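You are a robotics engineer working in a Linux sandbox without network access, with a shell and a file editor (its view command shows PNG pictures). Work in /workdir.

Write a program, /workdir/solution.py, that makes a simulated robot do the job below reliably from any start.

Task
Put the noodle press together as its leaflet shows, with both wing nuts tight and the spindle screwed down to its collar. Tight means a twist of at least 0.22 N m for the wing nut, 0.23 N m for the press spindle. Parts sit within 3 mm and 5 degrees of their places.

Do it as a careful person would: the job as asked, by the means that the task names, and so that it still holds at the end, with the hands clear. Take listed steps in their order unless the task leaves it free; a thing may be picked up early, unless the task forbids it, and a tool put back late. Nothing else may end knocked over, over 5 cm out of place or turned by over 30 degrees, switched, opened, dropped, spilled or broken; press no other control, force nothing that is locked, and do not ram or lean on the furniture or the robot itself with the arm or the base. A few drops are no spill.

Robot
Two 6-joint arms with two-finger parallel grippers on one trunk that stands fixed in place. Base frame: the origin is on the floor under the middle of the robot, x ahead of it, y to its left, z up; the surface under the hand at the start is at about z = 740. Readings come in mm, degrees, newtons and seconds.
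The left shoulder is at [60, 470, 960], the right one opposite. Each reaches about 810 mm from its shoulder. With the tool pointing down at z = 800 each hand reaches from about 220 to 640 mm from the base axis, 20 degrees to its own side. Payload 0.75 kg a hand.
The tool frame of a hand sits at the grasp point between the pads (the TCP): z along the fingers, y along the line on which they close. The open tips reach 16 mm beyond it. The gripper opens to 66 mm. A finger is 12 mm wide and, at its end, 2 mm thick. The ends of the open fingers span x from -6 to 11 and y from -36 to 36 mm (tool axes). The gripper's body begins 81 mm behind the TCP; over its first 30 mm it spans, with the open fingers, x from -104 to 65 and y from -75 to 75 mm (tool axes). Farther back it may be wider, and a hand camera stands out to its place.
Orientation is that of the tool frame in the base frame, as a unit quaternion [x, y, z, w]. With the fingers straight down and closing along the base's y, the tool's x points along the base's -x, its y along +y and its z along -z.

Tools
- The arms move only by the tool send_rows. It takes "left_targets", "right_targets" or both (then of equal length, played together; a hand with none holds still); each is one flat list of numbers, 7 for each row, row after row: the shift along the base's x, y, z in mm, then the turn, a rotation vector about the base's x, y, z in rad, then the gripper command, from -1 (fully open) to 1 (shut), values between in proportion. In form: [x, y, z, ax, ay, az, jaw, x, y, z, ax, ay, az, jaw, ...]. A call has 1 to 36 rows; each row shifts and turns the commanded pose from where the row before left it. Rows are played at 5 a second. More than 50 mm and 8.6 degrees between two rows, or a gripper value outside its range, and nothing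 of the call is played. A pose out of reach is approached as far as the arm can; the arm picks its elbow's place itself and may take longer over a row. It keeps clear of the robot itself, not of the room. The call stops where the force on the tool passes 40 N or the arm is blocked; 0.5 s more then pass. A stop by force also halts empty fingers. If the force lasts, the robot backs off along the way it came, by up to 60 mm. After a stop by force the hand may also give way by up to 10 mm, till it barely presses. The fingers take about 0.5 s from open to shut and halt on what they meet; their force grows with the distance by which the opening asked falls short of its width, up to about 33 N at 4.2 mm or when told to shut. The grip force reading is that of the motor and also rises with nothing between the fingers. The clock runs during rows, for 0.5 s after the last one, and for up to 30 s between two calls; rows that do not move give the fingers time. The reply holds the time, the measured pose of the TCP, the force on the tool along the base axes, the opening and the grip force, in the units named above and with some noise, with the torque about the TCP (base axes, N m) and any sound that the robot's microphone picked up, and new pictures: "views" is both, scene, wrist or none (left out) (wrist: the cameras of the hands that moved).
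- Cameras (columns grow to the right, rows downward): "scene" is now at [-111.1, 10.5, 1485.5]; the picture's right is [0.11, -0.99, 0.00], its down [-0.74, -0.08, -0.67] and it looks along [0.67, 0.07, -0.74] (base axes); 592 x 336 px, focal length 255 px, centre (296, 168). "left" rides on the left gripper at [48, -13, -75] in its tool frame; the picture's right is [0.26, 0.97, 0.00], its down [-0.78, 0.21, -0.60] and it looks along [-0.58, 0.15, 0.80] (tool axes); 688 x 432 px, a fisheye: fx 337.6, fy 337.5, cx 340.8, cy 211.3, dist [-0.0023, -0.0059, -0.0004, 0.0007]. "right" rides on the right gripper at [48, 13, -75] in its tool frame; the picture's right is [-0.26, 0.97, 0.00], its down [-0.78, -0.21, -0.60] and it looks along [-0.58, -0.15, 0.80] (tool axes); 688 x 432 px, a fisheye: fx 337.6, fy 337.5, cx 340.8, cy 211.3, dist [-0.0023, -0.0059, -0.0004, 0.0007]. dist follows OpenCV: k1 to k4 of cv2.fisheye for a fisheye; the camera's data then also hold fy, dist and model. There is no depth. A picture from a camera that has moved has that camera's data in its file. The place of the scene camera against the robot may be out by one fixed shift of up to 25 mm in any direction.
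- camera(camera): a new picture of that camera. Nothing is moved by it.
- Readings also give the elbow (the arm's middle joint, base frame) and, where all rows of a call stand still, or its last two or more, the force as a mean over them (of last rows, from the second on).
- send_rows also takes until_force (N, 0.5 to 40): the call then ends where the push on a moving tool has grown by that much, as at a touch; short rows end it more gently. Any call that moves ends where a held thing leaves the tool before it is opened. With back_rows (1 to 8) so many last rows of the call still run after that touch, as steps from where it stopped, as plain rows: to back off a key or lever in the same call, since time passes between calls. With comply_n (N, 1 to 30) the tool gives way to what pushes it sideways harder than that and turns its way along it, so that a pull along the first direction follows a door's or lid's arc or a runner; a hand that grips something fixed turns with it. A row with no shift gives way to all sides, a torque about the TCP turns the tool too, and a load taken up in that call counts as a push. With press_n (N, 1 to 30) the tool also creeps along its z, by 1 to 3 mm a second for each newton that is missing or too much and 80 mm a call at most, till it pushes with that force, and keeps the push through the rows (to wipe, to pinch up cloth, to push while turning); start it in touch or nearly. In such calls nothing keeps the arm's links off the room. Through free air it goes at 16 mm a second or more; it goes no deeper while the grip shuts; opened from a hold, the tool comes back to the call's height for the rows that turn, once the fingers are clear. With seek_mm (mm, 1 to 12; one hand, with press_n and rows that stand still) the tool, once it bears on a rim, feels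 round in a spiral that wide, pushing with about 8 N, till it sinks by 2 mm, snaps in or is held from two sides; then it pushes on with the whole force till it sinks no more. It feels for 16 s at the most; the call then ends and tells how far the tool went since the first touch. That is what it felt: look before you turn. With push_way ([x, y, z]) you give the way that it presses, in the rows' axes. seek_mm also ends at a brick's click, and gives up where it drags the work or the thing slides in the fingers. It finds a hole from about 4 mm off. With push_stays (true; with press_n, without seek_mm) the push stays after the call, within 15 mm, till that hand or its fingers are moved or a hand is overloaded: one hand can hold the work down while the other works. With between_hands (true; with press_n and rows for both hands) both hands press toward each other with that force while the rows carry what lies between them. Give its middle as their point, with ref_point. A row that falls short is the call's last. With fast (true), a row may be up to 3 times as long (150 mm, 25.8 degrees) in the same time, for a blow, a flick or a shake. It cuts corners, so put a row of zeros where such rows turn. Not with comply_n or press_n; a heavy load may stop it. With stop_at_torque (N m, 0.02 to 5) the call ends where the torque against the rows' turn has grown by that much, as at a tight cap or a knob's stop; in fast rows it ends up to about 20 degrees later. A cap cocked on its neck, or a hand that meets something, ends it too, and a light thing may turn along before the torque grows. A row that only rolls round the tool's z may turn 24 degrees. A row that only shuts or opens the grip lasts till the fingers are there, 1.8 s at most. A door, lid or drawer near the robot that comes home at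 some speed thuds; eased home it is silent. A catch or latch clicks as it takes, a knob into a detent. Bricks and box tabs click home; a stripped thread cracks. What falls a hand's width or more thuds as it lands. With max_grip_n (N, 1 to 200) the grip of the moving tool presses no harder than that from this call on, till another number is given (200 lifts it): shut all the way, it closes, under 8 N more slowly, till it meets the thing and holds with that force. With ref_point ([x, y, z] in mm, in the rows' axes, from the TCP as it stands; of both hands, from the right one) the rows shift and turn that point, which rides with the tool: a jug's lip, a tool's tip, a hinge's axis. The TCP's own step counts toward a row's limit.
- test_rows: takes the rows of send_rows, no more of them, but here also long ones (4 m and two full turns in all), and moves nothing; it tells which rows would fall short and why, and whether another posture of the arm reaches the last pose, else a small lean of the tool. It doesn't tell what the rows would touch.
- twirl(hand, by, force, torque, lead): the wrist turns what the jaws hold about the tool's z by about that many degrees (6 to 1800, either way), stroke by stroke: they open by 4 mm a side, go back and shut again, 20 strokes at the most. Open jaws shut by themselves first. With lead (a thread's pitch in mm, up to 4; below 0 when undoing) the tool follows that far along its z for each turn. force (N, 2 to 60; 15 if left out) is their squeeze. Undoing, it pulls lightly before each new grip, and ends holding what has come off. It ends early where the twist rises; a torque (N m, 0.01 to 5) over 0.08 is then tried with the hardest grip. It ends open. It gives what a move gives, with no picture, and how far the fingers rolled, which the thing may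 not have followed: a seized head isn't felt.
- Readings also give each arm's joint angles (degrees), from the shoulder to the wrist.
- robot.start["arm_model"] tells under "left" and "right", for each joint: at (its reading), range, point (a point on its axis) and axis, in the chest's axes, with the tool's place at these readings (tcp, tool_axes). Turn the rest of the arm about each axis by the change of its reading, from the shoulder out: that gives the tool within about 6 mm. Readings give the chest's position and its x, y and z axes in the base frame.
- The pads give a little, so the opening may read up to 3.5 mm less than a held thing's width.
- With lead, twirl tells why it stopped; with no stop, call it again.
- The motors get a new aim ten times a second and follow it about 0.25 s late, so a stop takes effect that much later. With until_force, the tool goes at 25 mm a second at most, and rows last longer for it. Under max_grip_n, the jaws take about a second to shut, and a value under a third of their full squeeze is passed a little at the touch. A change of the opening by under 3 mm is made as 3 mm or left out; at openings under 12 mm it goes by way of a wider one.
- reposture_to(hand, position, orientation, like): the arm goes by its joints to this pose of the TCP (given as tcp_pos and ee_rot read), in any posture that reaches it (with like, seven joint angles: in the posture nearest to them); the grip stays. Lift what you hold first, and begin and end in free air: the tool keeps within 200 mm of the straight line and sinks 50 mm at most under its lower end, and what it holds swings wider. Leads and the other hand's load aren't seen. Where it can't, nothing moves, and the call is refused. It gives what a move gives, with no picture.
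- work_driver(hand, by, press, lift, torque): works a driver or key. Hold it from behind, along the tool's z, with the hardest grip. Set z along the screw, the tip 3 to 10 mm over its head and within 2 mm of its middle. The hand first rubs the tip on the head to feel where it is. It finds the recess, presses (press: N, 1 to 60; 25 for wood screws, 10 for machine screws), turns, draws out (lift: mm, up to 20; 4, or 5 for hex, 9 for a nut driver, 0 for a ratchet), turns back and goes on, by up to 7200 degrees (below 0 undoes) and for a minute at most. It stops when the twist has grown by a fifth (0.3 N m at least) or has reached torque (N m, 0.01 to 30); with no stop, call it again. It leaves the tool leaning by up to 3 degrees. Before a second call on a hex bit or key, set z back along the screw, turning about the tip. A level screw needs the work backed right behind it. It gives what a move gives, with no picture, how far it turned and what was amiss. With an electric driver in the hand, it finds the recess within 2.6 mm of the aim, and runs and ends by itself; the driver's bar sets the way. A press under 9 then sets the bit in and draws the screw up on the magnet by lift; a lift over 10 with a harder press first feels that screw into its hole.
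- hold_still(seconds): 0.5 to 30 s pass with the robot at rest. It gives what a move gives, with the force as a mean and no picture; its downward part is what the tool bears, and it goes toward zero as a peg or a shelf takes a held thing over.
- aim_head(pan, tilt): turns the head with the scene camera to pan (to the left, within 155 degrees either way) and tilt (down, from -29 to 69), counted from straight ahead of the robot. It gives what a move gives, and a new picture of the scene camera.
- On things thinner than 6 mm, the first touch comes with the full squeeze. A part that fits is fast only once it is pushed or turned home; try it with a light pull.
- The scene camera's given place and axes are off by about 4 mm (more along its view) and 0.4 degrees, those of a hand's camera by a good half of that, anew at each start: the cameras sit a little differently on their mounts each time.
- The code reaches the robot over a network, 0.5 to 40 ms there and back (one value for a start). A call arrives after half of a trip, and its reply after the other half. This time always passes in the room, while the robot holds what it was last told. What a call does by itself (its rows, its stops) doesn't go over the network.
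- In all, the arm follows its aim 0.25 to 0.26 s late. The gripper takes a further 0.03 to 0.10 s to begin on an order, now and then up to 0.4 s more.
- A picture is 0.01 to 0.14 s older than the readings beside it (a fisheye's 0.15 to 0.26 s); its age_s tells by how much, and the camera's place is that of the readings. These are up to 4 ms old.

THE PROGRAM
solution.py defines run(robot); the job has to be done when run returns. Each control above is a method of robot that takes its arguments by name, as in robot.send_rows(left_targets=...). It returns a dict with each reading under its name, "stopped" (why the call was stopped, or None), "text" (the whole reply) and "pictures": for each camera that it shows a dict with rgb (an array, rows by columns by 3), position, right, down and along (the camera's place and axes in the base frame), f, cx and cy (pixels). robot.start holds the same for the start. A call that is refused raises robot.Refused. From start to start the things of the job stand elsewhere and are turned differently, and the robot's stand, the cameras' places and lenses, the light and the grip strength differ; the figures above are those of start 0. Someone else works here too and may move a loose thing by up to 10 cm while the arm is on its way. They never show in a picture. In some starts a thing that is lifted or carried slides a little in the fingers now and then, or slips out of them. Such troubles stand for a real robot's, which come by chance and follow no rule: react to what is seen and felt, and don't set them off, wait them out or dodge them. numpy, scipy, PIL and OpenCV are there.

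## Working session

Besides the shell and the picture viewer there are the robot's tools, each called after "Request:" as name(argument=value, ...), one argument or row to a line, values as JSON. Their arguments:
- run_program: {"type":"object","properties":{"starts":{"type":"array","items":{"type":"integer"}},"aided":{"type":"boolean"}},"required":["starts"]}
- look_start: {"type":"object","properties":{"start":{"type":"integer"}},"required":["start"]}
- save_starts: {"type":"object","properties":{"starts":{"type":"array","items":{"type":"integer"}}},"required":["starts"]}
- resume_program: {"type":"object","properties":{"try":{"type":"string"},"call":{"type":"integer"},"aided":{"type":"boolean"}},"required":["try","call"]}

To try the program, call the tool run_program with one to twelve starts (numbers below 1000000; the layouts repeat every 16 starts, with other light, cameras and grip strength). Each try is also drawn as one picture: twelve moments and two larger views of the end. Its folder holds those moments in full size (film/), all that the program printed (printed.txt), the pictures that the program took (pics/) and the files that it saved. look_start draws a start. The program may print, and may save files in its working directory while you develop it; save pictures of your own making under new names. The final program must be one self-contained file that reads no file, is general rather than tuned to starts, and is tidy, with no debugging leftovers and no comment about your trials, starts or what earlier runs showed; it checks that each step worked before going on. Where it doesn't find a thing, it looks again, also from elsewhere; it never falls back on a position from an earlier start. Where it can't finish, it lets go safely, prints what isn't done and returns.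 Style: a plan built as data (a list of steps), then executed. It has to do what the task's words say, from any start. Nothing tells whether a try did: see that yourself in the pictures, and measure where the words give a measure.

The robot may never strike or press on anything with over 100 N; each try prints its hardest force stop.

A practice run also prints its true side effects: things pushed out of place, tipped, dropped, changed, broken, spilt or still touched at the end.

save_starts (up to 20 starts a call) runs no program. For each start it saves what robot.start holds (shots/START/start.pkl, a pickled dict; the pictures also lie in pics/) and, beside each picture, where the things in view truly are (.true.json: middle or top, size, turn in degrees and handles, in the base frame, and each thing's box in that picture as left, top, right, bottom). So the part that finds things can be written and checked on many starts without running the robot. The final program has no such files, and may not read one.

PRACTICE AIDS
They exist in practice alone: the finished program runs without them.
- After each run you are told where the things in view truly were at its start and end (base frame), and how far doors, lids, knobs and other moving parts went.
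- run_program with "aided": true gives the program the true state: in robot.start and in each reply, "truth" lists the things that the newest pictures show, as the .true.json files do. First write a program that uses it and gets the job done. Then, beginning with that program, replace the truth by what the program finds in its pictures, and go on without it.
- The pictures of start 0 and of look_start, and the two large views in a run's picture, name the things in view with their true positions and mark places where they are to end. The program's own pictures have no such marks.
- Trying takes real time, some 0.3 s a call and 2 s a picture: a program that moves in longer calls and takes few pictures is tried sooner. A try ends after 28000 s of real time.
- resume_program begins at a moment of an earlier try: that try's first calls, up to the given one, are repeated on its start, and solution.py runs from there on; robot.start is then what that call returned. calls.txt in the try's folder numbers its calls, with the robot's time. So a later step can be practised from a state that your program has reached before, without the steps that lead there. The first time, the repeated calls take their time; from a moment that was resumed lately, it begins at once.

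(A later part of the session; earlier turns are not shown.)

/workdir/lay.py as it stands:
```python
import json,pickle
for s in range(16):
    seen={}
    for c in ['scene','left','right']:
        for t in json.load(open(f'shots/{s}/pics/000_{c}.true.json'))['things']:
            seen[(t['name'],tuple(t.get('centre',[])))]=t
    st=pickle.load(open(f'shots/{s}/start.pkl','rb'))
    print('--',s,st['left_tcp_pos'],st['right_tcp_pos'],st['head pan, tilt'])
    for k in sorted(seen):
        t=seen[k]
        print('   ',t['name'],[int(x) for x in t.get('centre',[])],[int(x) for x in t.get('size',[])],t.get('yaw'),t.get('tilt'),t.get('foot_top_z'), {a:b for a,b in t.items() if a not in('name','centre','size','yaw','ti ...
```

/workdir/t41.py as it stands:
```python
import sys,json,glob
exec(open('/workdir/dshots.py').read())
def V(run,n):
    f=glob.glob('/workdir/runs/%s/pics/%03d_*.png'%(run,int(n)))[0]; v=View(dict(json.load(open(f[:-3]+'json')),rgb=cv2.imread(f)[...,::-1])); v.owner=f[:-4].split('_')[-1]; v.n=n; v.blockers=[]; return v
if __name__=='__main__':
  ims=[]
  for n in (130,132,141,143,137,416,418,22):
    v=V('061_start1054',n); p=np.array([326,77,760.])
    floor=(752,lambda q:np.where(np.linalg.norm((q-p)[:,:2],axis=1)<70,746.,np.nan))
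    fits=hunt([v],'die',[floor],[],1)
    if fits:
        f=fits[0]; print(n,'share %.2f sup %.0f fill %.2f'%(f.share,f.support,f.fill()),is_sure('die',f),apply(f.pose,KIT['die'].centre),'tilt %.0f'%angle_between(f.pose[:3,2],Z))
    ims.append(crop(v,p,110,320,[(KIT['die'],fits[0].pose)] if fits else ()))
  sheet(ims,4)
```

```bash
cd /workdir && python3 t41.py; ls runs/061_start1043; cat runs/061_start1043/printed.txt; head -c 1500 runs/061_start1043/calls.txt; echo; wc -l runs/061_start1043/calls.txt; cat runs/057_start1036/printed.txt; cat pl.py
```

```text
130 share 0.32 sup 111 fill 0.38 False [326.6  68.2 749.4] tilt 27
132 share 0.48 sup 107 fill 0.40 False [330.8  63.9 753.5] tilt 146
141 share 0.35 sup 87 fill 0.43 False [323.9  70.2 756. ] tilt 151
143 share 0.46 sup 119 fill 0.43 False [327.3  62.2 762.1] tilt 137
137 share 0.49 sup 92 fill 0.84 True [335.9  64.9 751.1] tilt 13
416 share 0.33 sup 114 fill 0.40 False [326.2  68.5 750.7] tilt 36
418 share 0.48 sup 107 fill 0.38 False [331.   63.9 753.5] tilt 147
calls.txt
film
film.png
pics
printed.txt
solution.py
Done: find the press.
Setback at 'find the parts': the nut right is nowhere to be seen.
Done: find the parts.
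Done: fetch parts that will be hard to reach.
Done: slide the cradle plate down the rods.
Done: set the die in the cradle, cup up.
Done: stand the barrel in the die.
Done: drop the piston into the barrel, seat up.
Done: see that the barrel stands in the middle.
Done: put the first sleeve on its rod.
Done: put the second sleeve on its rod.
Done: lay the cross bar on the sleeves.
Setback at 'screw the first wing nut tight': the right arm was stopped on its way.
Setback at 'screw the first wing nut tight': the right arm was stopped on its way.
Done: screw the first wing nut tight.
Done: screw the second wing nut tight.
Done: screw the spindle down to its collar.
1 2.5 s send_rows
2 5.9 s send_rows
3 7.1 s aim_head
4 10.7 s send_rows
5 11.4 s send_rows
6 14.8 s send_rows
7 18.0 s send_rows
8 18.8 s send_rows
9 22.1 s send_rows
10 29.7 s send_rows
11 30.4 s send_rows
12 33.0 s send_rows
13 33.7 s send_rows
14 40.6 s send_rows
15 47.0 s send_rows
16 47.7 s send_rows
17 55.6 s send_rows
18 63.2 s send_rows
19 64.0 s send_rows
20 66.9 s send_rows
21 67.7 s send_rows
22 74.3 s send_rows
23 74.4 s camera
24 110.5 s send_rows
25 111.3 s send_rows
26 114.3 s send_rows
27 115.1 s send_rows
28 122.5 s send_rows
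29 127.7 s send_rows
30 128.4 s send_rows
31 136.4 s send_rows
32 137.2 s send_rows
33 148.1 s send_rows
34 154.7 s send_rows
35 155.4 s send_rows
36 157.9 s send_rows
37 158.7 s send_rows
38 163.0 s send_rows
39 163.7 s send_rows
40 168.8 s send_rows
41 176.6 s send_rows
42 177.3 s send_rows
43 184.3 s send_rows
44 191.0 s send_rows
45 191.8 s send_rows
46 198.2 s send_rows
47 198.2 s camera
48 211.2 s send_rows
49 211.9 s send_rows
50 219.2 s send_rows
51 226.2 s send_rows
52 226.9 s send_rows
53 234.8 s send_rows
54 235.5 s send_rows
55 241.2 s send_rows
56 241.9 s send_rows
57 252.1 s send_rows
58 255.1 s send_rows
59 255.8 s send_rows
60 259.0 s send_rows
61 266.6 s send_rows
62 267.4 s send_rows
63 269.9 s send_rows
64 270.7 s send_rows
65 277.7 s send_rows
66 284.4 s send_rows
67 285.2 s send_rows
68 293.1 s send_rows
69 300.5 s send_rows
70 301.3 s send_rows
71 304.2 s send_rows
72 304.9 s send_rows
73 311.6 s send_rows
74 311.6 
974 runs/061_start1043/calls.txt
Done: find the press.
Done: find the parts.
Done: fetch parts that will be hard to reach.
Done: slide the cradle plate down the rods.
Done: set the die in the cradle, cup up.
Done: stand the barrel in the die.
Done: drop the piston into the barrel, seat up.
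Done: see that the barrel stands in the middle.
Done: put the first sleeve on its rod.
Done: put the second sleeve on its rod.
Setback at 'lay the cross bar on the sleeves': the bar is not where it was.
Done: lay the cross bar on the sleeves.
Setback at 'screw the first wing nut tight': the right arm was stopped on its way.
Done: screw the first wing nut tight.
Done: screw the second wing nut tight.
Done: screw the spindle down to its collar.
import json,glob,sys
F=sorted(glob.glob('/workdir/runs/%s/pics/*.json'%sys.argv[1]),key=lambda f:int(f.split('/')[-1].split('_')[0]))
for f in F:
    n=int(f.split('/')[-1].split('_')[0])
    if int(sys.argv[2])<=n<=int(sys.argv[3]): print('%d%s'%(n,f.split('_')[-1][0]),*([] if 'scene' in f else [round(x) for x in json.load(open(f))['position']]),end='; ')
```

```bash
cd /workdir && cat exp/harness.py; cat exp/full.py; ls exp; grep -l "stopped on its way" runs/*/printed.txt runs/*/log.txt 2>/dev/null
```

```text
# ---- development harness
import pickle, time, os, traceback
_print=print
def print(*a,**k):
    with open('log.txt','a') as f: _print(*a,file=f)
def say(*a): print(*a); _print(*a)
np.set_printoptions(precision=2, suppress=True, linewidth=200)
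NAMES={'press base':'base','noodle press board':'board','drying stand':'stand','press spindle':'spindle','spacer sleeve':'sleeve','cradle plate':'cradle','cross bar':'bar','noodle die':'die','press barrel':'barrel','piston':'piston','wing nut':'nut'}
def truth_things(things):
    out={}; multi={'sleeve':[],'nut':[]}
    for t in things:
        n=NAMES.get(t['name'])
        if not n: continue
        yaw=t['yaw']+90*(n in('base','board','stand','cradle','bar','spindle')); h=t['size'][2]
        T=pose(t['centre'],rot(Z,yaw)@rot(X,t['tilt']))@pose((0,0,-h/2 if n!='board' else 6))
        if t['tilt']==0 and n!='board': T[2,3]=t['foot_top_z'][0]
        if n in multi: multi[n].append(T)
        else: out[n]=(KIT[n],T)
    for n,L in multi.items():
        for side,T in zip(('left','right'),sorted(L,key=lambda T:-T[1,3])): out[n+' '+side]=(KIT[n],T)
    return out
DEV=dict(n=0,log=[])
_call=Rig.call
def call(self,name,**a):
    if time.time()-DEV.setdefault('t0',time.time())>DEV.get('limit',4500): raise TimeoutError('real time')
    r=_call(self,name,**a); DEV['n']+=1
    if r.get('truth'): DEV['truth']=r['truth']
    DEV['log'].append((DEV['n'],name,a,{k:(v if k!='pictures' else {c:{x:y for x,y in p.items() if x!='rgb'} for c,p in v.items()}) for k,v in r.items()}))
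    if r['stopped'] or 'out of reach' in r['text']: print(' #%d'%DEV['n'],name,'STOPPED',r['stopped'],[l for l in r['text'].split('\n') if 'reach' in l])
    snd=[l for l in r['text'].split('\n') if 'sound' in l or 'heard' in l]
    if snd: print(' #%d'%DEV['n'],snd)
    return r
Rig.call=call
def overlay(rig,view,tag=''):
    im=cv2.resize(np.clip(view.rgb,0,255).astype('uint8')[...,::-1],None,fx=2,fy=2,interpolation=cv2.INTER_CUBIC)
    e=Edges(view,rig.bodies())
    if len(e):
        off,q=e.match(1.5)
        for p,o,qq in zip(e.uv,off,q): cv2.circle(im,tuple(int(x) for x in np.rint((p+0.5)*2-0.5)),1,(0,255,0) if qq*np.exp(-o*o/2)>0.3 else (255,0,255),-1)
    cv2.imwrite('ov%03d%s.jpg'%(DEV['n'],tag),im if view.owner=='scene' else im[::-1,::-1],[1,88])
def fs(f): return 'none' if f is None else '%.2f/%.0f z%.1f'%(f.share,f.support,np.linalg.norm(f.z))
def ps(T,ref=None):
    if ref is not None: T=inv(ref)@T
    return '%s %s'%(T[:3,3].round(1),np.degrees(rotvec(T)).round(1))
def truth_of(rig,name):
    return [(t['centre'],t['yaw'],t['tilt']) for t in DEV.get('truth',[]) if NAMES.get(t['name'])==kind_of(name)]
_search=Fit.search
def search(self,*a,**k):
    f=_search(self,*a,**k); DEV['fit']=fs(f); return f
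Fit.search=search
_see=Rig.see
def see(self,view,name,**k):
    r=_see(self,view,name,**k); view.__dict__.setdefault('tried',{})[name]=DEV['fit']
    if k: print('    refind',name,r,DEV['fit'],near_truth(self,name))
    return r
Rig.see=see
_look=Rig.look
def look(self,camera,*names):
    v=_look(self,camera,*names); DEV['n']+=camera=='scene'; keep(self,v); s=' #%d look %s'%(DEV['n'],camera)
    for n,f in v.tried.items():
        s+=' | %s %s%s'%(n,f,'' if v.found[n] else ' NO')
        if n not in('base','board'): s+=' '+near_truth(self,n)
    print(s); overlay(self,v); return v
Rig.look=look
def world(rig):
    """shift from belief world to true world"""
    b=[t for t in DEV.get('truth',[]) if t['name']=='noodle press board']
    if b: DEV['board']=np.array(b[0]['centre'],float)+6*Z
    return pose(DEV['board'])@inv(rig.where('board')) if 'board' in DEV else np.eye(4)
def near_truth(rig,n):
    if n not in rig.belief.anchors: return 'lost'
    T=world(rig)@rig.where(n); c=apply(T,shape_of(n).centre); L=sorted(truth_of(rig,n),key=lambda t:np.linalg.norm(c-t[0]))
    return 'at%s t%.0f'%(c.round().astype(int),angle_between(T[:3,2],Z))+(' err%s y%.0f t%.0f'%((c-L[0][0]).round(1),L[0][1],L[0][2]) if L else '')
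_settle=Rig.settle
def settle(self,hand,goal,within=1.2,tries=5,back=Z):
    errs=[]
    for _ in range(tries+1):
        d=difference(goal,self.tool(hand)); errs.append('%.1f|%.0f'%(np.linalg.norm(d[:3]-(d[:3]@back)*back),-d[:3]@back))
        if _==tries: ok=False; break
        ok=_settle(self,hand,goal,within,1,back)
        if ok: break
    print('    settle',' '.join(errs)); return ok
Rig.settle=settle
def checkpoint(rig,tag,**extra):
    st={k:v for k,v in rig.__dict__.items() if k not in('robot','reply','keep_out','arms','belief')}
    pickle.dump(dict(st=st,arms={h:a.__dict__ for h,a in rig.arms.items()} if 0 else {h:{k:v for k,v in a.__dict__.items() if k!='lens'} for h,a in rig.arms.items()},lens={h:a.lens.__dict__ for h,a in rig.arms.items()},belief=rig.belief.__dict__,n=DEV['n'],board=DEV.get('board'),extra=extra),open('cp_%s.pkl'%tag,'wb'))
    print('CHECKPOINT',tag,'call',DEV['n'],'clock',rig.reply['clock'])
def restore(robot,path):
    c=pickle.load(open('/workdir/runs/'+path,'rb')); now=robot.start; robot.start=pickle.load(open('/workdir/shots/0/start.pkl','rb')); rig=Rig(robot); robot.start=rig.reply=now; rig.__dict__.update(c['st'])
    for h,d in c['arms'].items(): rig.arms[h].__dict__.update(d); rig.arms[h].lens.__dict__.update(c['lens'][h])
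    for h,a in rig.arms.items():
        q=read_joints(h,robot.start)
        if np.abs(q-a.q).max()>0.02: a.q=a.aim=q; say('RESYNCED',h)
    rig.belief.__dict__.update(c['belief']); DEV['n']=c['n']; rig.keep_out=keep_out_zones(rig)
    if c.get('board') is not None: DEV['board']=c['board']
    return rig,c['extra']
def tell(p):
    G=p.grasp['tool']; a,b=p.start@G,p.end@G; pt=apply(G,PAD)
    return '%s %s %.1f%s pt%s w%.0f take %.0f/%.0f put %.0f/%.0f'%(p.name,p.hand[0],p.cost,' fall%.0f'%p.fall if p.fall is not None else ' VIA%s'%p.end[:3,3].round().astype(int),pt.round().astype(int),p.grasp['width'],angle_between(a[:3,2],-Z),yaw_of(-a[:3,2]),angle_between(b[:3,2],-Z),yaw_of(-b[:3,2]))
def trace(cls,name,after):
    f=getattr(cls,name) if cls else globals()[name]
    def g(*a,**k):
        t=time.process_time(); r=f(*a,**k); t=time.process_time()-t; print('   ',name,after(r,*a,**k),'(%.0fs)'%t if t>3 else ''); return r
    setattr(cls,name,g) if cls else globals().__setitem__(name,g)
trace(Fitting,'enter',lambda r,s,feeling:'%s feel=%s off %s'%(r,feeling,ps(s.offset())))
trace(Fitting,'lower',lambda r,s:ps(s.offset())+' ASTRAY'*(not r))
trace(Fitting,'line_up',lambda r,s:'%s doubt %.2f'%(ps(s.offset()),s.doubt()[0]))
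trace(Rig,'gauge',lambda r,s,v:fs(r))
trace(None,'plan_carry',lambda r,*a:'PLAN '+tell(r))
trace(None,'take',lambda r,rig,p:'width %.1f grip off %s'%(rig.arms[p.hand].width,ps(rig.grip(p.hand)@p.grasp['tool'])))
trace(None,'hunt',lambda r,v,n,*a,**k:n+' '+' '.join('%.0f/%.2f%s'%(merit(f),f.share,f.pose[:3,3].round().astype(int)) for f in r[:1]+r[-1:]))
trace(None,'lay',lambda r,rig,n,T:n+' '+near_truth(rig,n)+' dz%.1f'%(rig.where(n)[2,3]-T[2,3]))
trace(None,'examine',lambda r,rig,n,p:'%s %s'%(n,r))
trace(None,'seen_in_seat',lambda r,rig,n:'%s %s %s'%(n,r and ps(rig.where(n),seat_of(rig,n)),near_truth(rig,n)))
trace(None,'easiest',lambda r,rig,n,b:'%s %.1f'%(n,r))
def wstate(W):
    rig,h=W.rig,W.hand; arm=W.arm
    return 'roll %.1f tq %.2f w%.0f tool %s F%s'%(np.degrees(arm.q[5]),W.twist(),arm.width,(rig.tool(h)[:3,3]-W.tool(np.degrees(arm.q[5]))[:3,3]).round(1),np.round(rig.reply[h+'_contact_force']))
trace(Wrench,'approach',lambda r,W:'%s tilt %.0f %s'%(W.hand,angle_between(W.lean[:,2],-Z),wstate(W)))
trace(Wrench,'engage',lambda r,W,h,o:'%s %s h%.1f'%(r,wstate(W),h))
_roll=Wrench.roll
def roll(W,to,step,**o):
    r=_roll(W,to,step,**o)
    if o or step<3: print('      roll',r,wstate(W))
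    return r
Wrench.roll=roll
SHOTS=[]
def keep(rig,view):
    raw=dict(view.raw,rgb=cv2.imencode('.png',np.asarray(view.raw['rgb']))[1]) if 0 else {k:v for k,v in view.raw.items() if k!='rgb'}
    SHOTS.append(dict(n=DEV['n'],owner=view.owner,picture=raw,pose=view.pose,truth=DEV.get('truth'),world=world(rig),arms={h:(rig.belief.links(h,a.q),a.width) for h,a in rig.arms.items()},things={n:rig.where(n) for n in rig.belief.anchors}))
_vinit=View.__init__
def vinit(self,picture): _vinit(self,picture); self.raw=picture
View.__init__=vinit
def tr(rig):
    h=[h for h in HANDS if rig.arms[h].held]
    return '%s F%s'%(ps(rig.where(rig.arms[h[0]].held),rig.where('base')),np.round(rig.reply[h[0]+'_contact_force'])) if h else ''
_lower=Fitting.lower
def lower(self):
    g,s=Rig.glide,Rig.stir
    def glide(r,h,goal,*a,**k):
        z=(inv(r.where('base'))@goal@r.grip(h))[2,3]; x=g(r,h,goal,*a,**k); print('      glide to %.0f'%z,tr(r)); return x
    def stir(r,h,*a,**k):
        s(r,h,*a,**k); print('      stir',a,tr(r))
    Rig.glide,Rig.stir=glide,stir
    try: return _lower(self)
    finally: Rig.glide,Rig.stir=g,s
Fitting.lower=lower
def stack(rig):
    for t in DEV.get('truth',[]): DEV.setdefault('last',{})[t['name']]=t
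    L=DEV.get('last',{})
    return ' '.join('%s%s t%d'%(k.split()[-1][:3],(np.array(L[k]['centre'])-L['press base']['centre'])[:2].astype(int).tolist(),L[k]['tilt']) for k in ('cradle plate','noodle die','press barrel','piston') if k in L and L[k]['centre'][2]>820).replace(', ',',')
trace(Rig,'swirl',lambda r,rig,h,*a:tr(rig))
trace(Fitting,'watch',lambda r,s:stack(s.rig)+' bel '+' '.join(ps(s.rig.where(n),s.rig.where('base')) for n in s.seen))
trace(None,'off_axis',lambda r,rig:'%s %s'%(r[:2].round(1),stack(rig)))
def steps(rig,first=0,last=len(PLAN),skip=()):
    line=[]
    for k in range(first,last):
        if k in skip: continue
        task,action,*a=PLAN[k]; action=globals()[action.__name__] if action.__name__ in globals() else action
        c0,t0=rig.reply['clock'],time.time(); DEV['fails']=0
        def act(rig,*a):
            try: action(rig,*a)
            except Setback as e: DEV['fails']+=1; say(' [%d #%d %s]'%(k,DEV['n'],e)); raise
        print('=== STEP',k,task); ok=perform(rig,task,act,*a)
        line.append('%d:%.0f'%(k,rig.reply['clock']-c0)); print('=== END',k,ok,'%.0f s sim %.0f real'%(rig.reply['clock']-c0,time.time()-t0))
        pickle.dump(SHOTS,open('shots.pkl','wb'))
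        if not ok: say('FAILED at step',k); break
        checkpoint(rig,'%02d'%(k+1))
    say('sim s by step',' '.join(line),stack(rig)); perform(rig,'clear',stand_clear)
def run(robot):
    t=time.time()
    try: main(robot)
    except Exception: print(traceback.format_exc()); say(traceback.format_exc()[-350:])
    pickle.dump(SHOTS,open('shots.pkl','wb')); pickle.dump(DEV['log'],open('log.pkl','wb')); import resource; say('real %.0f s, cpu %.0f, calls %d, %d MB'%(time.time()-t,time.process_time(),DEV['n'],resource.getrusage(0).ru_maxrss/1000))
_rake=rake
def rake(rig,name):
    g=Rig.glide
    def glide(r,h,goal,*a,**k):
        x=g(r,h,goal,*a,**k); print('      #%d glide'%DEV['n'],goal[:3,3].round(),'off',(r.tool(h)-goal)[:3,3].round(1),'F',r.reply[h+'_contact_force']); v=r.picture(h); keep(r,v); overlay(r,v); print('      ',near_truth(r,name),truth_of(r,'base')); return x
    Rig.glide=glide; print('    rake from',near_truth(rig,name))
    try: _rake(rig,name)
    finally: Rig.glide=g
    say('raked',near_truth(rig,name))
def main(robot): steps(Rig(robot))
cstack.py
drop.py
e10.py
e11.py
e12.py
e13.py
e14.py
e15.py
e16.py
e17.py
e18.py
e19.py
e2.py
e20.py
e21.py
e22.py
e23.py
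e3.py
e4.py
e5.py
e6.py
e7.py
e8.py
e9.py
f1.py
full.py
harness.py
ledge.py
lib0.py
n1.py
n2.py
rake1.py
s1.py
stack.py
w3.py
w4.py
w5.py
w6.py
runs/026_start4/printed.txt
runs/028_start10/printed.txt
runs/038_start21/printed.txt
runs/050_start87/printed.txt
runs/057_start1029/printed.txt
runs/057_start1036/printed.txt
runs/061_start1043/printed.txt
runs/028_start10/log.txt
runs/038_start21/log.txt
runs/050_start87/log.txt
```

```bash
cd /workdir && grep -n -B6 -A3 "stopped on its way" runs/050_start87/log.txt | cut -c1-400; echo ------; grep -h "STOPPED" runs/0[45]*/log.txt | sed -e 's/#[0-9]* //' -e 's/[0-9.]\+/N/g' | sort | uniq -c | sort -rn | cut -c1-420 | head -20
```

```text
173- #221 send_rows STOPPED None ["right hand out of reach, approached as far as the arm can: row 5 (row 5: the arm would meet the robot's body; short by 4.0 mm and 0.0 degrees)"]
174- #222 look left | base 0.60/276 z0.4 | cradle 0.18/21 z0.8 NO at[ 232 -320  813] t10 err[ 1.1 -1.1 -2.3] y-95 t26
175-    enter True feel=False off [-273.9 -312.1  -21.2] [-5.7 -7.9 -3.3] 
176-    lower [-273.9 -312.1  -21.2] [-5.7 -7.9 -3.3] 
177- #224 send_rows STOPPED None ["right hand out of reach, approached as far as the arm can: row 6 (row 6: the arm would meet the robot's body; short by 10.0 mm and 0.0 degrees)"]
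178- #227 send_rows STOPPED None ["right hand out of reach, approached as far as the arm can: row 19 (row 19: the arm would meet the robot's body; short by 3.0 mm and 4.0 degrees)"]
179: [3 #227 the right arm was stopped on its way]
180:Setback at 'slide the cradle plate down the rods': the right arm was stopped on its way.
181- #230 send_rows STOPPED None ["right hand out of reach, approached as far as the arm can: row 4 (row 4: the arm would meet the robot's body; short by 33.0 mm and 3.0 degrees)"]
182:Setback at 'slide the cradle plate down the rods': the right arm was stopped on its way.
183- #233 send_rows STOPPED None ["right hand out of reach, approached as far as the arm can: row 2 (row 2: the arm would meet the robot's body; short by 22.0 mm and 2.0 degrees)"]
184:Setback at 'slide the cradle plate down the rods': the right arm was stopped on its way.
185- #234 send_rows STOPPED None ["right hand out of reach, approached as far as the arm can: row 5 (row 5: the arm would meet the robot's body; short by 7.0 mm and 1.0 degrees)"]
186- #235 send_rows STOPPED None ["right hand out of reach, approached as far as the arm can: row 2 (row 2: the arm would meet the robot's body; short by 15.0 mm and 1.0 degrees)"]
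187:Setback at 'slide the cradle plate down the rods': the right arm was stopped on its way.
188- #236 send_rows STOPPED None ["right hand out of reach, approached as far as the arm can: row 4 (row 4: the arm would meet the robot's body; short by 5.0 mm and 1.0 degrees)"]
189- #237 send_rows STOPPED None ["right hand out of reach, approached as far as the arm can: row 2 (row 2: the arm would meet the robot's body; short by 20.0 mm and 2.0 degrees)"]
190:Setback at 'slide the cradle plate down the rods': the right arm was stopped on its way.
191- #238 send_rows STOPPED None ["right hand out of reach, approached as far as the arm can: row 4 (row 4: the arm would meet the robot's body; short by 8.0 mm and 1.0 degrees)"]
192- #239 send_rows STOPPED None ["right hand out of reach, approached as far as the arm can: row 2 (row 2: the arm would meet the robot's body; short by 22.0 mm and 2.0 degrees)"]
193:Setback at 'slide the cradle plate down the rods': the right arm was stopped on its way.
194- #240 send_rows STOPPED None ["right hand out of reach, approached as far as the arm can: row 4 (row 4: the arm would meet the robot's body; short by 9.0 mm and 1.0 degrees)"]
195- #241 send_rows STOPPED None ["right hand out of reach, approached as far as the arm can: row 2 (row 2: the arm would meet the robot's body; short by 22.0 mm and 2.0 degrees)"]
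196:Setback at 'slide the cradle plate down the rods': the right arm was stopped on its way.
197-=== END 3 False 540 s sim 658 real
198-FAILED at step 3
199-sim s by step 0:21 1:120 2:0 3:540
200- #242 send_rows STOPPED None ["right hand out of reach, approached as far as the arm can: row 4 (row 4: the arm would meet the robot's body; short by 9.0 mm and 1.0 degrees)"]
201- #243 send_rows STOPPED None ["right hand out of reach, approached as far as the arm can: row 2 (row 2: the arm would meet the robot's body; short by 22.0 mm and 2.0 degrees)"]
202:Setback at 'clear': the right arm was stopped on its way.
203- #244 send_rows STOPPED None ["right hand out of reach, approached as far as the arm can: row 4 (row 4: the arm would meet the robot's body; short by 9.0 mm and 1.0 degrees)"]
204- #245 send_rows STOPPED None ["right hand out of reach, approached as far as the arm can: row 2 (row 2: the arm would meet the robot's body; short by 21.0 mm and 3.0 degrees)"]
205:Setback at 'clear': the right arm was stopped on its way.
206- #246 send_rows STOPPED None ["right hand out of reach, approached as far as the arm can: row 4 (row 4: the arm would meet the robot's body; short by 9.0 mm and 1.0 degrees)"]
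207- #247 send_rows STOPPED None ["right hand out of reach, approached as far as the arm can: row 2 (row 2: the arm would meet the robot's body; short by 20.0 mm and 3.0 degrees)"]
208:Setback at 'clear': the right arm was stopped on its way.
209- #248 send_rows STOPPED None ["right hand out of reach, approached as far as the arm can: row 4 (row 4: the arm would meet the robot's body; short by 8.0 mm and 1.0 degrees)"]
210- #249 send_rows STOPPED None ["right hand out of reach, approached as far as the arm can: row 2 (row 2: the arm would meet the robot's body; short by 20.0 mm and 3.0 degrees)"]
211:Setback at 'clear': the right arm was stopped on its way.
212- #250 send_rows STOPPED None ["right hand out of reach, approached as far as the arm can: row 4 (row 4: the arm would meet the robot's body; short by 8.0 mm and 1.0 degrees)"]
213- #251 send_rows STOPPED None ["right hand out of reach, approached as far as the arm can: row 2 (row 2: the arm would meet the robot's body; short by 20.0 mm and 3.0 degrees)"]
214:Setback at 'clear': the right arm was stopped on its way.
215- #252 send_rows STOPPED None ["right hand out of reach, approached as far as the arm can: row 4 (row 4: the arm would meet the robot's body; short by 8.0 mm and 1.0 degrees)"]
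216- #253 send_rows STOPPED None ["right hand out of reach, approached as far as the arm can: row 2 (row 2: the arm would meet the robot's body; short by 17.0 mm and 3.0 degrees)"]
217:Setback at 'clear': the right arm was stopped on its way.
218- #254 send_rows STOPPED None ["right hand out of reach, approached as far as the arm can: row 4 (row 4: the arm would meet the robot's body; short by 6.0 mm and 0.0 degrees)"]
219- #255 send_rows STOPPED None ["right hand out of reach, approached as far as the arm can: row 2 (row 2: the arm would meet the robot's body; short by 17.0 mm and 3.0 degrees)"]
220:Setback at 'clear': the right arm was stopped on its way.
221- #256 send_rows STOPPED None ["right hand out of reach, approached as far as the arm can: row 4 (row 4: the arm would meet the robot's body; short by 5.0 mm and 0.0 degrees)"]
222- #257 send_rows STOPPED None ["right hand out of reach, approached as far as the arm can: row 2 (row 2: the arm would meet the robot's body; short by 14.0 mm and 3.0 degrees)"]
223:Setback at 'clear': the right arm was stopped on its way.
224-real 1091 s, cpu 154, calls 257, 374 MB
------
     67  send_rows STOPPED stopped in row N (left hand): the held thing left the tool; the commanded pose is now the measured one []
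     55  send_rows STOPPED stopped in row N (left hand): the torque grew by the amount asked; the commanded pose is now the measured one []
     54  send_rows STOPPED stopped in row N (right hand): the held thing left the tool; the commanded pose is now the measured one []
     45  send_rows STOPPED stopped in row N (right hand): the torque grew by the amount asked; the commanded pose is now the measured one []
     36  send_rows STOPPED None ["right hand out of reach, approached as far as the arm can: row N (row N: the arm would meet the robot's body; short by N mm and N degrees)"]
      8  send_rows STOPPED stopped in row N (right hand): the force on the tool passed its limit at N N (the readings are from after the stop); the commanded pose is now the measured one []
      2  send_rows STOPPED stopped in row N (left hand): it sank and bears again, or is held from two sides; the commanded pose is now the measured one []
      1  send_rows STOPPED None ['right hand out of reach, approached as far as the arm can: row N (row N: the arm is stretched; short by N mm and N degrees)']
```

```bash
cd /workdir && python3 pl.py 061_start1043 380 560; echo; grep -n reposture runs/061_start1043/calls.txt; echo; python3 pl.py 057_start1036 330 470; echo;  grep -n reposture runs/057_start1036/calls.txt; python3 lay.py
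```

```text
382l 403 475 950; 384l 235 369 952; 386l 364 327 913; 388l 366 324 882; 396l 424 -10 1081; 399r 250 -61 997; 401r 282 -110 999; 405r 508 -185 1007; 408r 508 -185 1007; 410r 508 -185 1007; 413r 508 -185 1007; 422r 504 -176 1032; 426l 184 -38 881; 428l 190 61 895; 431l 289 27 871; 433l 289 26 839; 444l 351 250 824; 452l 331 244 897; 454l 251 195 894; 456l 285 91 855; 458l 286 88 823; 470l 374 65 1087; 472r 271 -176 994; 477r 139 60 1050; 479r 139 59 1046; 483r 139 59 1046; 485r 139 59 1046; 493l 253 108 840; 502r 197 -88 1043; 505l 334 247 892; 507l 252 197 894; 509l 249 133 864; 511l 246 134 835; 523l 451 90 1090; 525r 422 -88 1054; 528r 282 16 1024; 530r 282 16 1024; 532r 282 16 1024; 540l 480 186 1020; 543l 352 80 1091; 
490:490 1538.9 s reposture_to
669:669 1934.5 s reposture_to
830:830 2292.4 s reposture_to

331l 328 48 1027; 336l 211 -154 1008; 341l 211 -154 1008; 343l 211 -154 1008; 359r 433 -228 972; 362l 504 448 946; 365l 350 292 967; 369l 483 301 912; 371l 481 302 878; 374r 186 -9 1047; 377l 506 447 946; 380l 351 290 969; 382l 393 318 907; 384l 388 316 877; 392l 416 -23 1086; 395r 250 -62 994; 397r 252 -66 992; 399r 250 -62 996; 402r 250 -62 996; 404r 250 -62 996; 407l 415 -25 1086; 409r 279 -112 998; 413r 440 -206 1005; 416r 241 -8 995; 419r 241 -8 995; 421r 241 -8 995; 430r 213 60 1032; 433r 253 -136 893; 435r 336 -131 907; 438r 351 -106 903; 440r 352 -106 875; 453r 314 82 963; 455l 474 166 1023; 459l 529 55 1049; 464l 529 55 1049; 466l 529 55 1049; 469r 310 85 954; 
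461:461 1380.8 s reposture_to
635:635 1768.5 s reposture_to
795:795 2127.1 s reposture_to
-- 0 [381.9, 338.3, 1033.4] [340.0, -92.1, 1008.2] [6.2, 47.9]
    cradle plate [319, 354, 759] [176, 62, 14] -107.0 0 [752.0, 766.0] 
    cross bar [432, 290, 760] [176, 32, 16] -90.0 0 [752.0, 768.0] 
    drying stand [527, -215, 775] [150, 70, 46] -90.0 0 [752.0, 798.0] 
    noodle die [558, 207, 764] [58, 58, 24] 111.0 0 [752.0, 776.0] 
    noodle press board [457, 40, 746] [740, 340, 12] -90.0 0 [740.0, 752.0] 
    piston [487, 434, 769] [41, 41, 58] 5.0 0 [740.0, 798.0] 
    press barrel [493, 360, 789] [49, 49, 75] -16.0 0 [752.0, 827.0] 
    press base [457, 40, 857] [210, 120, 210] -90.0 0 [752.0, 962.0] 
    press spindle [527, -265, 803] [68, 22, 82] 0.0 0 [762.0, 844.0] 
    spacer sleeve [527, -207, 807] [21, 22, 90] -90.0 0 [762.0, 852.0] 
    spacer sleeve [527, -157, 807] [21, 22, 90] -90.0 0 [762.0, 852.0] 
    staff t-shirt [624, 573, 784] [] None None None 
    wing nut [341, -124, 761] [40, 18, 22] 100.0 90 [752.0, 770.0] 
-- 1 [327.7, 443.1, 1032.7] [285.8, 17.2, 970.8] [16.3, 47.2]
    cradle plate [242, 340, 759] [176, 62, 14] -90.0 0 [752.0, 766.0] 
    cross bar [332, 340, 760] [176, 32, 16] -90.0 0 [752.0, 768.0] 
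    drying stand [427, -165, 775] [150, 70, 46] -90.0 0 [752.0, 798.0] 
    noodle die [419, 301, 764] [58, 58, 24] 91.0 0 [752.0, 776.0] 
    noodle press board [357, 90, 746] [740, 340, 12] -90.0 0 [740.0, 752.0] 
    noodle press leaflet [653, 194, 873] [420, 193, 265] -88.0 0 [740.0, 1005.0] 
    piston [467, 412, 781] [41, 41, 58] 126.0 0 [752.0, 810.0] 
    press barrel [331, 516, 765] [49, 49, 75] -6.0 90 [734.0, 795.0] 
    press base [357, 90, 857] [210, 120, 210] -90.0 0 [752.0, 962.0] 
    press spindle [427, -215, 803] [68, 22, 82] 0.0 0 [762.0, 844.0] 
    spacer sleeve [427, -157, 807] [21, 22, 90] -90.0 0 [762.0, 852.0] 
    spacer sleeve [427, -107, 807] [21, 22, 90] -90.0 0 [762.0, 852.0] 
    staff t-shirt [524, 623, 784] [] None None None 
    wing nut [240, -21, 761] [40, 18, 22] 90.0 90 [752.0, 770.0] 
    wing nut [329, -55, 761] [40, 18, 22] 121.0 90 [752.0, 770.0] 
-- 2 [429.9, 363.0, 1032.6] [346.4, -58.5, 1029.5] [5.5, 53.6]
    cradle plate [342, 290, 759] [176, 62, 14] -90.0 0 [752.0, 766.0] 
    cross bar [432, 290, 760] [176, 32, 16] -90.0 0 [752.0, 768.0] 
    drying stand [527, -215, 775] [150, 70, 46] -90.0 0 [752.0, 798.0] 
    noodle die [578, 184, 764] [58, 58, 24] 144.0 0 [752.0, 776.0] 
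    noodle press board [457, 40, 746] [740, 340, 12] -90.0 0 [740.0, 752.0] 
    piston [512, 365, 781] [41, 41, 58] -90.0 0 [752.0, 810.0] 
    press barrel [572, 295, 789] [49, 49, 75] -90.0 0 [752.0, 827.0] 
    press base [457, 40, 857] [210, 120, 210] -90.0 0 [752.0, 962.0] 
    press spindle [527, -265, 803] [68, 22, 82] 0.0 0 [762.0, 844.0] 
    spacer sleeve [527, -207, 807] [21, 22, 90] -90.0 0 [762.0, 852.0] 
    spacer sleeve [527, -157, 807] [21, 22, 90] -90.0 0 [762.0, 852.0] 
    staff t-shirt [624, 572, 784] [] None None None 
    wing nut [292, -44, 760] [40, 18, 22] 84.0 90 [745.0, 776.0] 
    wing nut [589, -24, 760] [40, 18, 22] -71.0 90 [745.0, 776.0] 
-- 3 [370.6, 192.5, 1009.8] [336.5, -103.1, 1024.9] [-5.0, 57.6]
    cradle plate [276, 287, 759] [176, 62, 14] -110.0 0 [752.0, 766.0] 
    cross bar [375, 318, 760] [176, 32, 16] 86.0 0 [752.0, 768.0] 
    drying stand [477, -265, 775] [150, 70, 46] -90.0 0 [752.0, 798.0] 
    noodle die [256, -68, 764] [58, 58, 24] 1.0 0 [752.0, 776.0] 
    noodle press board [407, -10, 746] [740, 340, 12] -90.0 0 [740.0, 752.0] 
    noodle press leaflet [722, -21, 873] [420, 193, 265] -91.0 0 [740.0, 1005.0] 
    piston [438, 337, 781] [41, 41, 58] 103.0 0 [752.0, 810.0] 
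    press barrel [443, 227, 789] [49, 49, 75] -15.0 0 [752.0, 827.0] 
    press base [407, -10, 857] [210, 120, 210] -90.0 0 [752.0, 962.0] 
    press spindle [477, -315, 803] [68, 22, 82] 0.0 0 [762.0, 844.0] 
    spacer sleeve [477, -257, 807] [21, 22, 90] -90.0 0 [762.0, 852.0] 
    spacer sleeve [477, -207, 807] [21, 22, 90] -90.0 0 [762.0, 852.0] 
    wing nut [221, 31, 748] [40, 18, 22] -109.0 124 [734.0, 761.0] 
    wing nut [394, -243, 761] [40, 18, 22] -118.0 90 [752.0, 770.0] 
-- 4 [429.9, 300.4, 1044.5] [346.4, -59.7, 995.7] [15.4, 47.5]
    cradle plate [276, 380, 759] [176, 62, 14] -109.0 0 [752.0, 766.0] 
    cross bar [476, 264, 760] [176, 32, 16] 158.0 0 [752.0, 768.0] 
    drying stand [477, -215, 775] [150, 70, 46] -90.0 0 [752.0, 798.0] 
    noodle die [281, 26, 764] [58, 58, 24] -25.0 0 [752.0, 776.0] 
    noodle press board [407, 40, 746] [740, 340, 12] -90.0 0 [740.0, 752.0] 
    noodle press leaflet [709, 22, 873] [420, 193, 265] -95.0 0 [740.0, 1005.0] 
    piston [524, 381, 781] [41, 41, 58] 132.0 0 [752.0, 810.0] 
    press barrel [433, 449, 777] [49, 49, 75] -57.0 0 [740.0, 815.0] 
    press base [407, 40, 857] [210, 120, 210] -90.0 0 [752.0, 962.0] 
    press spindle [477, -265, 803] [68, 22, 82] 0.0 0 [762.0, 844.0] 
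    spacer sleeve [477, -207, 807] [21, 22, 90] -90.0 0 [762.0, 852.0] 
    spacer sleeve [477, -157, 807] [21, 22, 90] -90.0 0 [762.0, 852.0] 
    staff t-shirt [574, 572, 784] [] None None None 
    wing nut [258, -283, 761] [40, 18, 22] -121.0 90 [752.0, 770.0] 
    wing nut [389, -183, 761] [40, 18, 22] 15.0 90 [752.0, 770.0] 
-- 5 [277.5, 81.2, 1052.1] [311.5, -166.9, 1079.7] [-7.3, 44.9]
    cradle plate [292, 140, 759] [176, 62, 14] -90.0 0 [752.0, 766.0] 
    cross bar [362, 159, 760] [176, 32, 16] -95.0 0 [752.0, 768.0] 
    drying stand [477, -365, 775] [150, 70, 46] -90.0 0 [752.0, 798.0] 
    noodle die [467, 70, 764] [58, 58, 24] -90.0 0 [752.0, 776.0] 
    noodle press board [407, -110, 746] [740, 340, 12] -90.0 0 [740.0, 752.0] 
    piston [430, 303, 769] [41, 41, 58] -20.0 0 [740.0, 798.0] 
    press barrel [526, 224, 789] [49, 49, 75] 179.0 0 [752.0, 827.0] 
    press base [407, -110, 857] [210, 120, 210] -90.0 0 [752.0, 962.0] 
    press spindle [477, -415, 803] [68, 22, 82] 0.0 0 [762.0, 844.0] 
    spacer sleeve [477, -357, 807] [21, 22, 90] -90.0 0 [762.0, 852.0] 
    spacer sleeve [477, -307, 807] [21, 22, 90] -90.0 0 [762.0, 852.0] 
    wing nut [228, -178, 750] [40, 18, 22] 0.0 90 [734.0, 767.0] 
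    wing nut [374, -344, 761] [40, 18, 22] -167.0 90 [752.0, 770.0] 
-- 6 [322.7, 146.0, 1059.7] [415.8, -770.4, 963.3] [-0.4, 52.8]
    cradle plate [392, 190, 759] [176, 62, 14] -90.0 0 [752.0, 766.0] 
    cross bar [482, 190, 760] [176, 32, 16] -90.0 0 [752.0, 768.0] 
    noodle die [638, 237, 764] [58, 58, 24] 146.0 0 [752.0, 776.0] 
    noodle press board [507, -60, 746] [740, 340, 12] -90.0 0 [740.0, 752.0] 
    piston [562, 265, 781] [41, 41, 58] -90.0 0 [752.0, 810.0] 
    press barrel [524, 344, 777] [49, 49, 75] 110.0 0 [740.0, 815.0] 
    press base [507, -60, 857] [210, 120, 210] -90.0 0 [752.0, 962.0] 
    press spindle [577, -365, 803] [68, 22, 82] 0.0 0 [762.0, 844.0] 
    spacer sleeve [577, -307, 807] [21, 22, 90] -90.0 0 [762.0, 852.0] 
    spacer sleeve [577, -257, 807] [21, 22, 90] -90.0 0 [762.0, 852.0] 
    wing nut [648, -251, 761] [40, 18, 22] 172.0 90 [752.0, 770.0] 
-- 7 [357.5, 216.0, 995.9] [417.9, -764.0, 993.1] [-10.5, 41.1]
    cradle plate [392, 240, 759] [176, 62, 14] -90.0 0 [752.0, 766.0] 
    cross bar [477, 216, 760] [176, 32, 16] 82.0 0 [752.0, 768.0] 
    noodle die [584, 144, 764] [58, 58, 24] 167.0 0 [752.0, 776.0] 
    noodle press board [507, -10, 746] [740, 340, 12] -90.0 0 [740.0, 752.0] 
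    piston [548, 274, 781] [41, 41, 58] -177.0 0 [752.0, 810.0] 
    press barrel [617, 234, 789] [49, 49, 75] -153.0 0 [752.0, 827.0] 
    press base [507, -10, 857] [210, 120, 210] -90.0 0 [752.0, 962.0] 
    press spindle [577, -315, 803] [68, 22, 82] 0.0 0 [762.0, 844.0] 
    spacer sleeve [577, -257, 807] [21, 22, 90] -90.0 0 [762.0, 852.0] 
    spacer sleeve [577, -207, 807] [21, 22, 90] -90.0 0 [762.0, 852.0] 
    wing nut [478, -284, 761] [40, 18, 22] 25.0 90 [752.0, 770.0] 
    wing nut [666, -108, 761] [40, 18, 22] 85.0 90 [752.0, 770.0] 
-- 8 [393.9, 136.8, 972.3] [371.5, -189.2, 1010.8] [0.9, 62.7]
    cradle plate [292, 140, 759] [176, 62, 14] -90.0 0 [752.0, 766.0] 
    cross bar [382, 140, 760] [176, 32, 16] -90.0 0 [752.0, 768.0] 
    drying stand [477, -365, 775] [150, 70, 46] -90.0 0 [752.0, 798.0] 
    noodle die [537, 38, 764] [58, 58, 24] -10.0 0 [752.0, 776.0] 
    noodle press board [407, -110, 746] [740, 340, 12] -90.0 0 [740.0, 752.0] 
    noodle press leaflet [707, -94, 873] [420, 193, 265] -90.0 0 [740.0, 1005.0] 
    piston [477, 240, 781] [41, 41, 58] -105.0 0 [752.0, 810.0] 
    press barrel [484, 134, 789] [49, 49, 75] 24.0 0 [752.0, 827.0] 
    press base [407, -110, 857] [210, 120, 210] -90.0 0 [752.0, 962.0] 
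    press spindle [477, -415, 803] [68, 22, 82] 0.0 0 [762.0, 844.0] 
    spacer sleeve [477, -357, 807] [21, 22, 90] -90.0 0 [762.0, 852.0] 
    spacer sleeve [477, -307, 807] [21, 22, 90] -90.0 0 [762.0, 852.0] 
    staff t-shirt [574, 422, 784] [] None None None 
    wing nut [412, -310, 761] [40, 18, 22] -55.0 90 [752.0, 770.0] 
    wing nut [504, -188, 761] [40, 18, 22] -52.0 90 [752.0, 770.0] 
-- 9 [260.4, 128.1, 1089.2] [325.9, -135.3, 993.9] [9.9, 56.4]
    cradle plate [342, 190, 759] [176, 62, 14] -90.0 0 [752.0, 766.0] 
    cross bar [432, 190, 760] [176, 32, 16] -90.0 0 [752.0, 768.0] 
    drying stand [527, -315, 775] [150, 70, 46] -90.0 0 [752.0, 798.0] 
    noodle die [572, -161, 764] [58, 58, 24] -166.0 0 [752.0, 776.0] 
    noodle press board [457, -60, 746] [740, 340, 12] -90.0 0 [740.0, 752.0] 
    piston [495, 200, 781] [41, 41, 58] 9.0 0 [752.0, 810.0] 
    press barrel [572, 195, 789] [49, 49, 75] -90.0 0 [752.0, 827.0] 
    press base [457, -60, 857] [210, 120, 210] -90.0 0 [752.0, 962.0] 
    press spindle [527, -365, 803] [68, 22, 82] 0.0 0 [762.0, 844.0] 
    spacer sleeve [527, -307, 807] [21, 22, 90] -90.0 0 [762.0, 852.0] 
    spacer sleeve [527, -257, 807] [21, 22, 90] -90.0 0 [762.0, 852.0] 
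    wing nut [298, 60, 761] [40, 18, 22] -7.0 90 [752.0, 770.0] 
    wing nut [363, -236, 761] [40, 18, 22] 85.0 90 [752.0, 770.0] 
-- 10 [264.1, 118.9, 1067.0] [329.2, -713.2, 1050.5] [5.0, 52.3]
    cradle plate [390, 265, 759] [176, 62, 14] -91.0 0 [752.0, 766.0] 
    cross bar [482, 190, 760] [176, 32, 16] -90.0 0 [752.0, 768.0] 
    noodle die [633, 8, 764] [58, 58, 24] 62.0 0 [752.0, 776.0] 
    noodle press board [507, -60, 746] [740, 340, 12] -90.0 0 [740.0, 752.0] 
    piston [507, 336, 769] [41, 41, 58] 10.0 0 [740.0, 798.0] 
    press barrel [622, 195, 789] [49, 49, 75] -90.0 0 [752.0, 827.0] 
    press base [507, -60, 857] [210, 120, 210] -90.0 0 [752.0, 962.0] 
    press spindle [577, -365, 803] [68, 22, 82] 0.0 0 [762.0, 844.0] 
    spacer sleeve [577, -307, 807] [21, 22, 90] -90.0 0 [762.0, 852.0] 
    spacer sleeve [577, -257, 807] [21, 22, 90] -90.0 0 [762.0, 852.0] 
    wing nut [374, -289, 761] [40, 18, 22] 121.0 90 [752.0, 770.0] 
    wing nut [419, -137, 761] [40, 18, 22] -76.0 90 [752.0, 770.0] 
-- 11 [395.9, 348.7, 1074.8] [350.6, -4.7, 970.7] [0.9, 60.6]
    cradle plate [323, 373, 759] [176, 62, 14] 95.0 0 [752.0, 766.0] 
    cross bar [432, 340, 760] [176, 32, 16] -90.0 0 [752.0, 768.0] 
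    drying stand [527, -165, 775] [150, 70, 46] -90.0 0 [752.0, 798.0] 
    noodle die [304, 92, 764] [58, 58, 24] -161.0 0 [752.0, 776.0] 
    noodle press board [457, 90, 746] [740, 340, 12] -90.0 0 [740.0, 752.0] 
    noodle press leaflet [757, 39, 873] [420, 193, 265] -86.0 0 [740.0, 1005.0] 
    piston [397, 515, 760] [41, 41, 58] -176.0 91 [734.0, 786.0] 
    press barrel [568, 408, 789] [49, 49, 75] -42.0 0 [752.0, 827.0] 
    press base [457, 90, 857] [210, 120, 210] -90.0 0 [752.0, 962.0] 
    press spindle [527, -215, 803] [68, 22, 82] 0.0 0 [762.0, 844.0] 
    spacer sleeve [527, -157, 807] [21, 22, 90] -90.0 0 [762.0, 852.0] 
    spacer sleeve [527, -107, 807] [21, 22, 90] -90.0 0 [762.0, 852.0] 
    wing nut [281, -47, 750] [40, 18, 22] 60.0 79 [732.0, 768.0] 
    wing nut [427, -45, 761] [40, 18, 22] 176.0 90 [752.0, 770.0] 
-- 12 [335.2, 249.8, 1092.9] [344.8, -68.8, 1032.5] [6.5, 54.0]
    cradle plate [292, 240, 759] [176, 62, 14] -90.0 0 [752.0, 766.0] 
    cross bar [477, 291, 760] [176, 32, 16] -1.0 0 [752.0, 768.0] 
    drying stand [477, -265, 775] [150, 70, 46] -90.0 0 [752.0, 798.0] 
    noodle die [539, 111, 764] [58, 58, 24] -5.0 0 [752.0, 776.0] 
    noodle press board [407, -10, 746] [740, 340, 12] -90.0 0 [740.0, 752.0] 
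    noodle press leaflet [732, -23, 873] [420, 193, 265] -87.0 0 [740.0, 1005.0] 
    piston [437, 424, 760] [41, 41, 58] -4.0 90 [733.0, 788.0] 
    press barrel [452, 218, 789] [49, 49, 75] 53.0 0 [752.0, 827.0] 
    press base [407, -10, 857] [210, 120, 210] -90.0 0 [752.0, 962.0] 
    press spindle [477, -315, 803] [68, 22, 82] 0.0 0 [762.0, 844.0] 
    spacer sleeve [477, -257, 807] [21, 22, 90] -90.0 0 [762.0, 852.0] 
    spacer sleeve [477, -207, 807] [21, 22, 90] -90.0 0 [762.0, 852.0] 
    wing nut [313, -94, 761] [40, 18, 22] -64.0 90 [752.0, 770.0] 
    wing nut [364, -188, 761] [40, 18, 22] -166.0 90 [752.0, 770.0] 
-- 13 [318.8, 334.0, 1010.6] [391.6, -615.2, 965.4] [-4.1, 57.1]
    cradle plate [392, 340, 759] [176, 62, 14] -90.0 0 [752.0, 766.0] 
    cross bar [482, 340, 760] [176, 32, 16] -90.0 0 [752.0, 768.0] 
    noodle die [617, 261, 764] [58, 58, 24] -11.0 0 [752.0, 776.0] 
    noodle press board [507, 90, 746] [740, 340, 12] -90.0 0 [740.0, 752.0] 
    piston [509, 497, 769] [41, 41, 58] 48.0 0 [740.0, 798.0] 
    press barrel [583, 398, 789] [49, 49, 75] 29.0 0 [752.0, 827.0] 
    press base [507, 90, 857] [210, 120, 210] -90.0 0 [752.0, 962.0] 
    press spindle [577, -215, 803] [68, 22, 82] 0.0 0 [762.0, 844.0] 
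    spacer sleeve [577, -157, 807] [21, 22, 90] -90.0 0 [762.0, 852.0] 
    spacer sleeve [577, -107, 807] [21, 22, 90] -90.0 0 [762.0, 852.0] 
    wing nut [348, -55, 761] [40, 18, 22] -55.0 90 [752.0, 770.0] 
-- 14 [344.6, 236.5, 1068.0] [346.3, -57.6, 971.4] [16.9, 41.9]
    cradle plate [385, 322, 759] [176, 62, 14] -85.0 0 [752.0, 766.0] 
    cross bar [554, 266, 760] [176, 32, 16] 81.0 0 [752.0, 768.0] 
    drying stand [577, -265, 775] [150, 70, 46] -90.0 0 [752.0, 798.0] 
    noodle die [326, 77, 760] [58, 58, 24] -17.0 25 [734.0, 786.0] 
    noodle press board [507, -10, 746] [740, 340, 12] -90.0 0 [740.0, 752.0] 
    piston [622, 334, 781] [41, 41, 58] 162.0 0 [752.0, 810.0] 
    press barrel [531, 398, 777] [49, 49, 75] -179.0 0 [740.0, 815.0] 
    press base [507, -10, 857] [210, 120, 210] -90.0 0 [752.0, 962.0] 
    press spindle [577, -315, 803] [68, 22, 82] 0.0 0 [762.0, 844.0] 
    spacer sleeve [577, -257, 807] [21, 22, 90] -90.0 0 [762.0, 852.0] 
    spacer sleeve [577, -207, 807] [21, 22, 90] -90.0 0 [762.0, 852.0] 
    wing nut [399, -45, 761] [40, 18, 22] -86.0 90 [752.0, 770.0] 
    wing nut [460, -389, 750] [40, 18, 22] 97.0 88 [733.0, 767.0] 
-- 15 [344.5, 314.1, 1007.7] [350.4, -7.0, 970.9] [3.6, 55.2]
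    cradle plate [292, 339, 759] [176, 62, 14] -99.0 0 [752.0, 766.0] 
    cross bar [382, 290, 760] [176, 32, 16] -90.0 0 [752.0, 768.0] 
    drying stand [477, -215, 775] [150, 70, 46] -90.0 0 [752.0, 798.0] 
    noodle die [241, 171, 764] [58, 58, 24] -30.0 0 [752.0, 776.0] 
    noodle press board [407, 40, 746] [740, 340, 12] -90.0 0 [740.0, 752.0] 
    noodle press leaflet [730, 10, 873] [420, 193, 265] -101.0 0 [740.0, 1005.0] 
    piston [472, 369, 781] [41, 41, 58] -135.0 0 [752.0, 810.0] 
    press barrel [491, 299, 789] [49, 49, 75] -90.0 0 [752.0, 827.0] 
    press base [407, 40, 857] [210, 120, 210] -90.0 0 [752.0, 962.0] 
    press spindle [477, -265, 803] [68, 22, 82] 0.0 0 [762.0, 844.0] 
    spacer sleeve [477, -207, 807] [21, 22, 90] -90.0 0 [762.0, 852.0] 
    spacer sleeve [477, -157, 807] [21, 22, 90] -90.0 0 [762.0, 852.0] 
    staff t-shirt [574, 572, 784] [] None None None 
    wing nut [224, -36, 749] [40, 18, 22] 63.0 86 [733.0, 766.0] 
    wing nut [282, 85, 761] [40, 18, 22] 101.0 90 [752.0, 770.0] 
```

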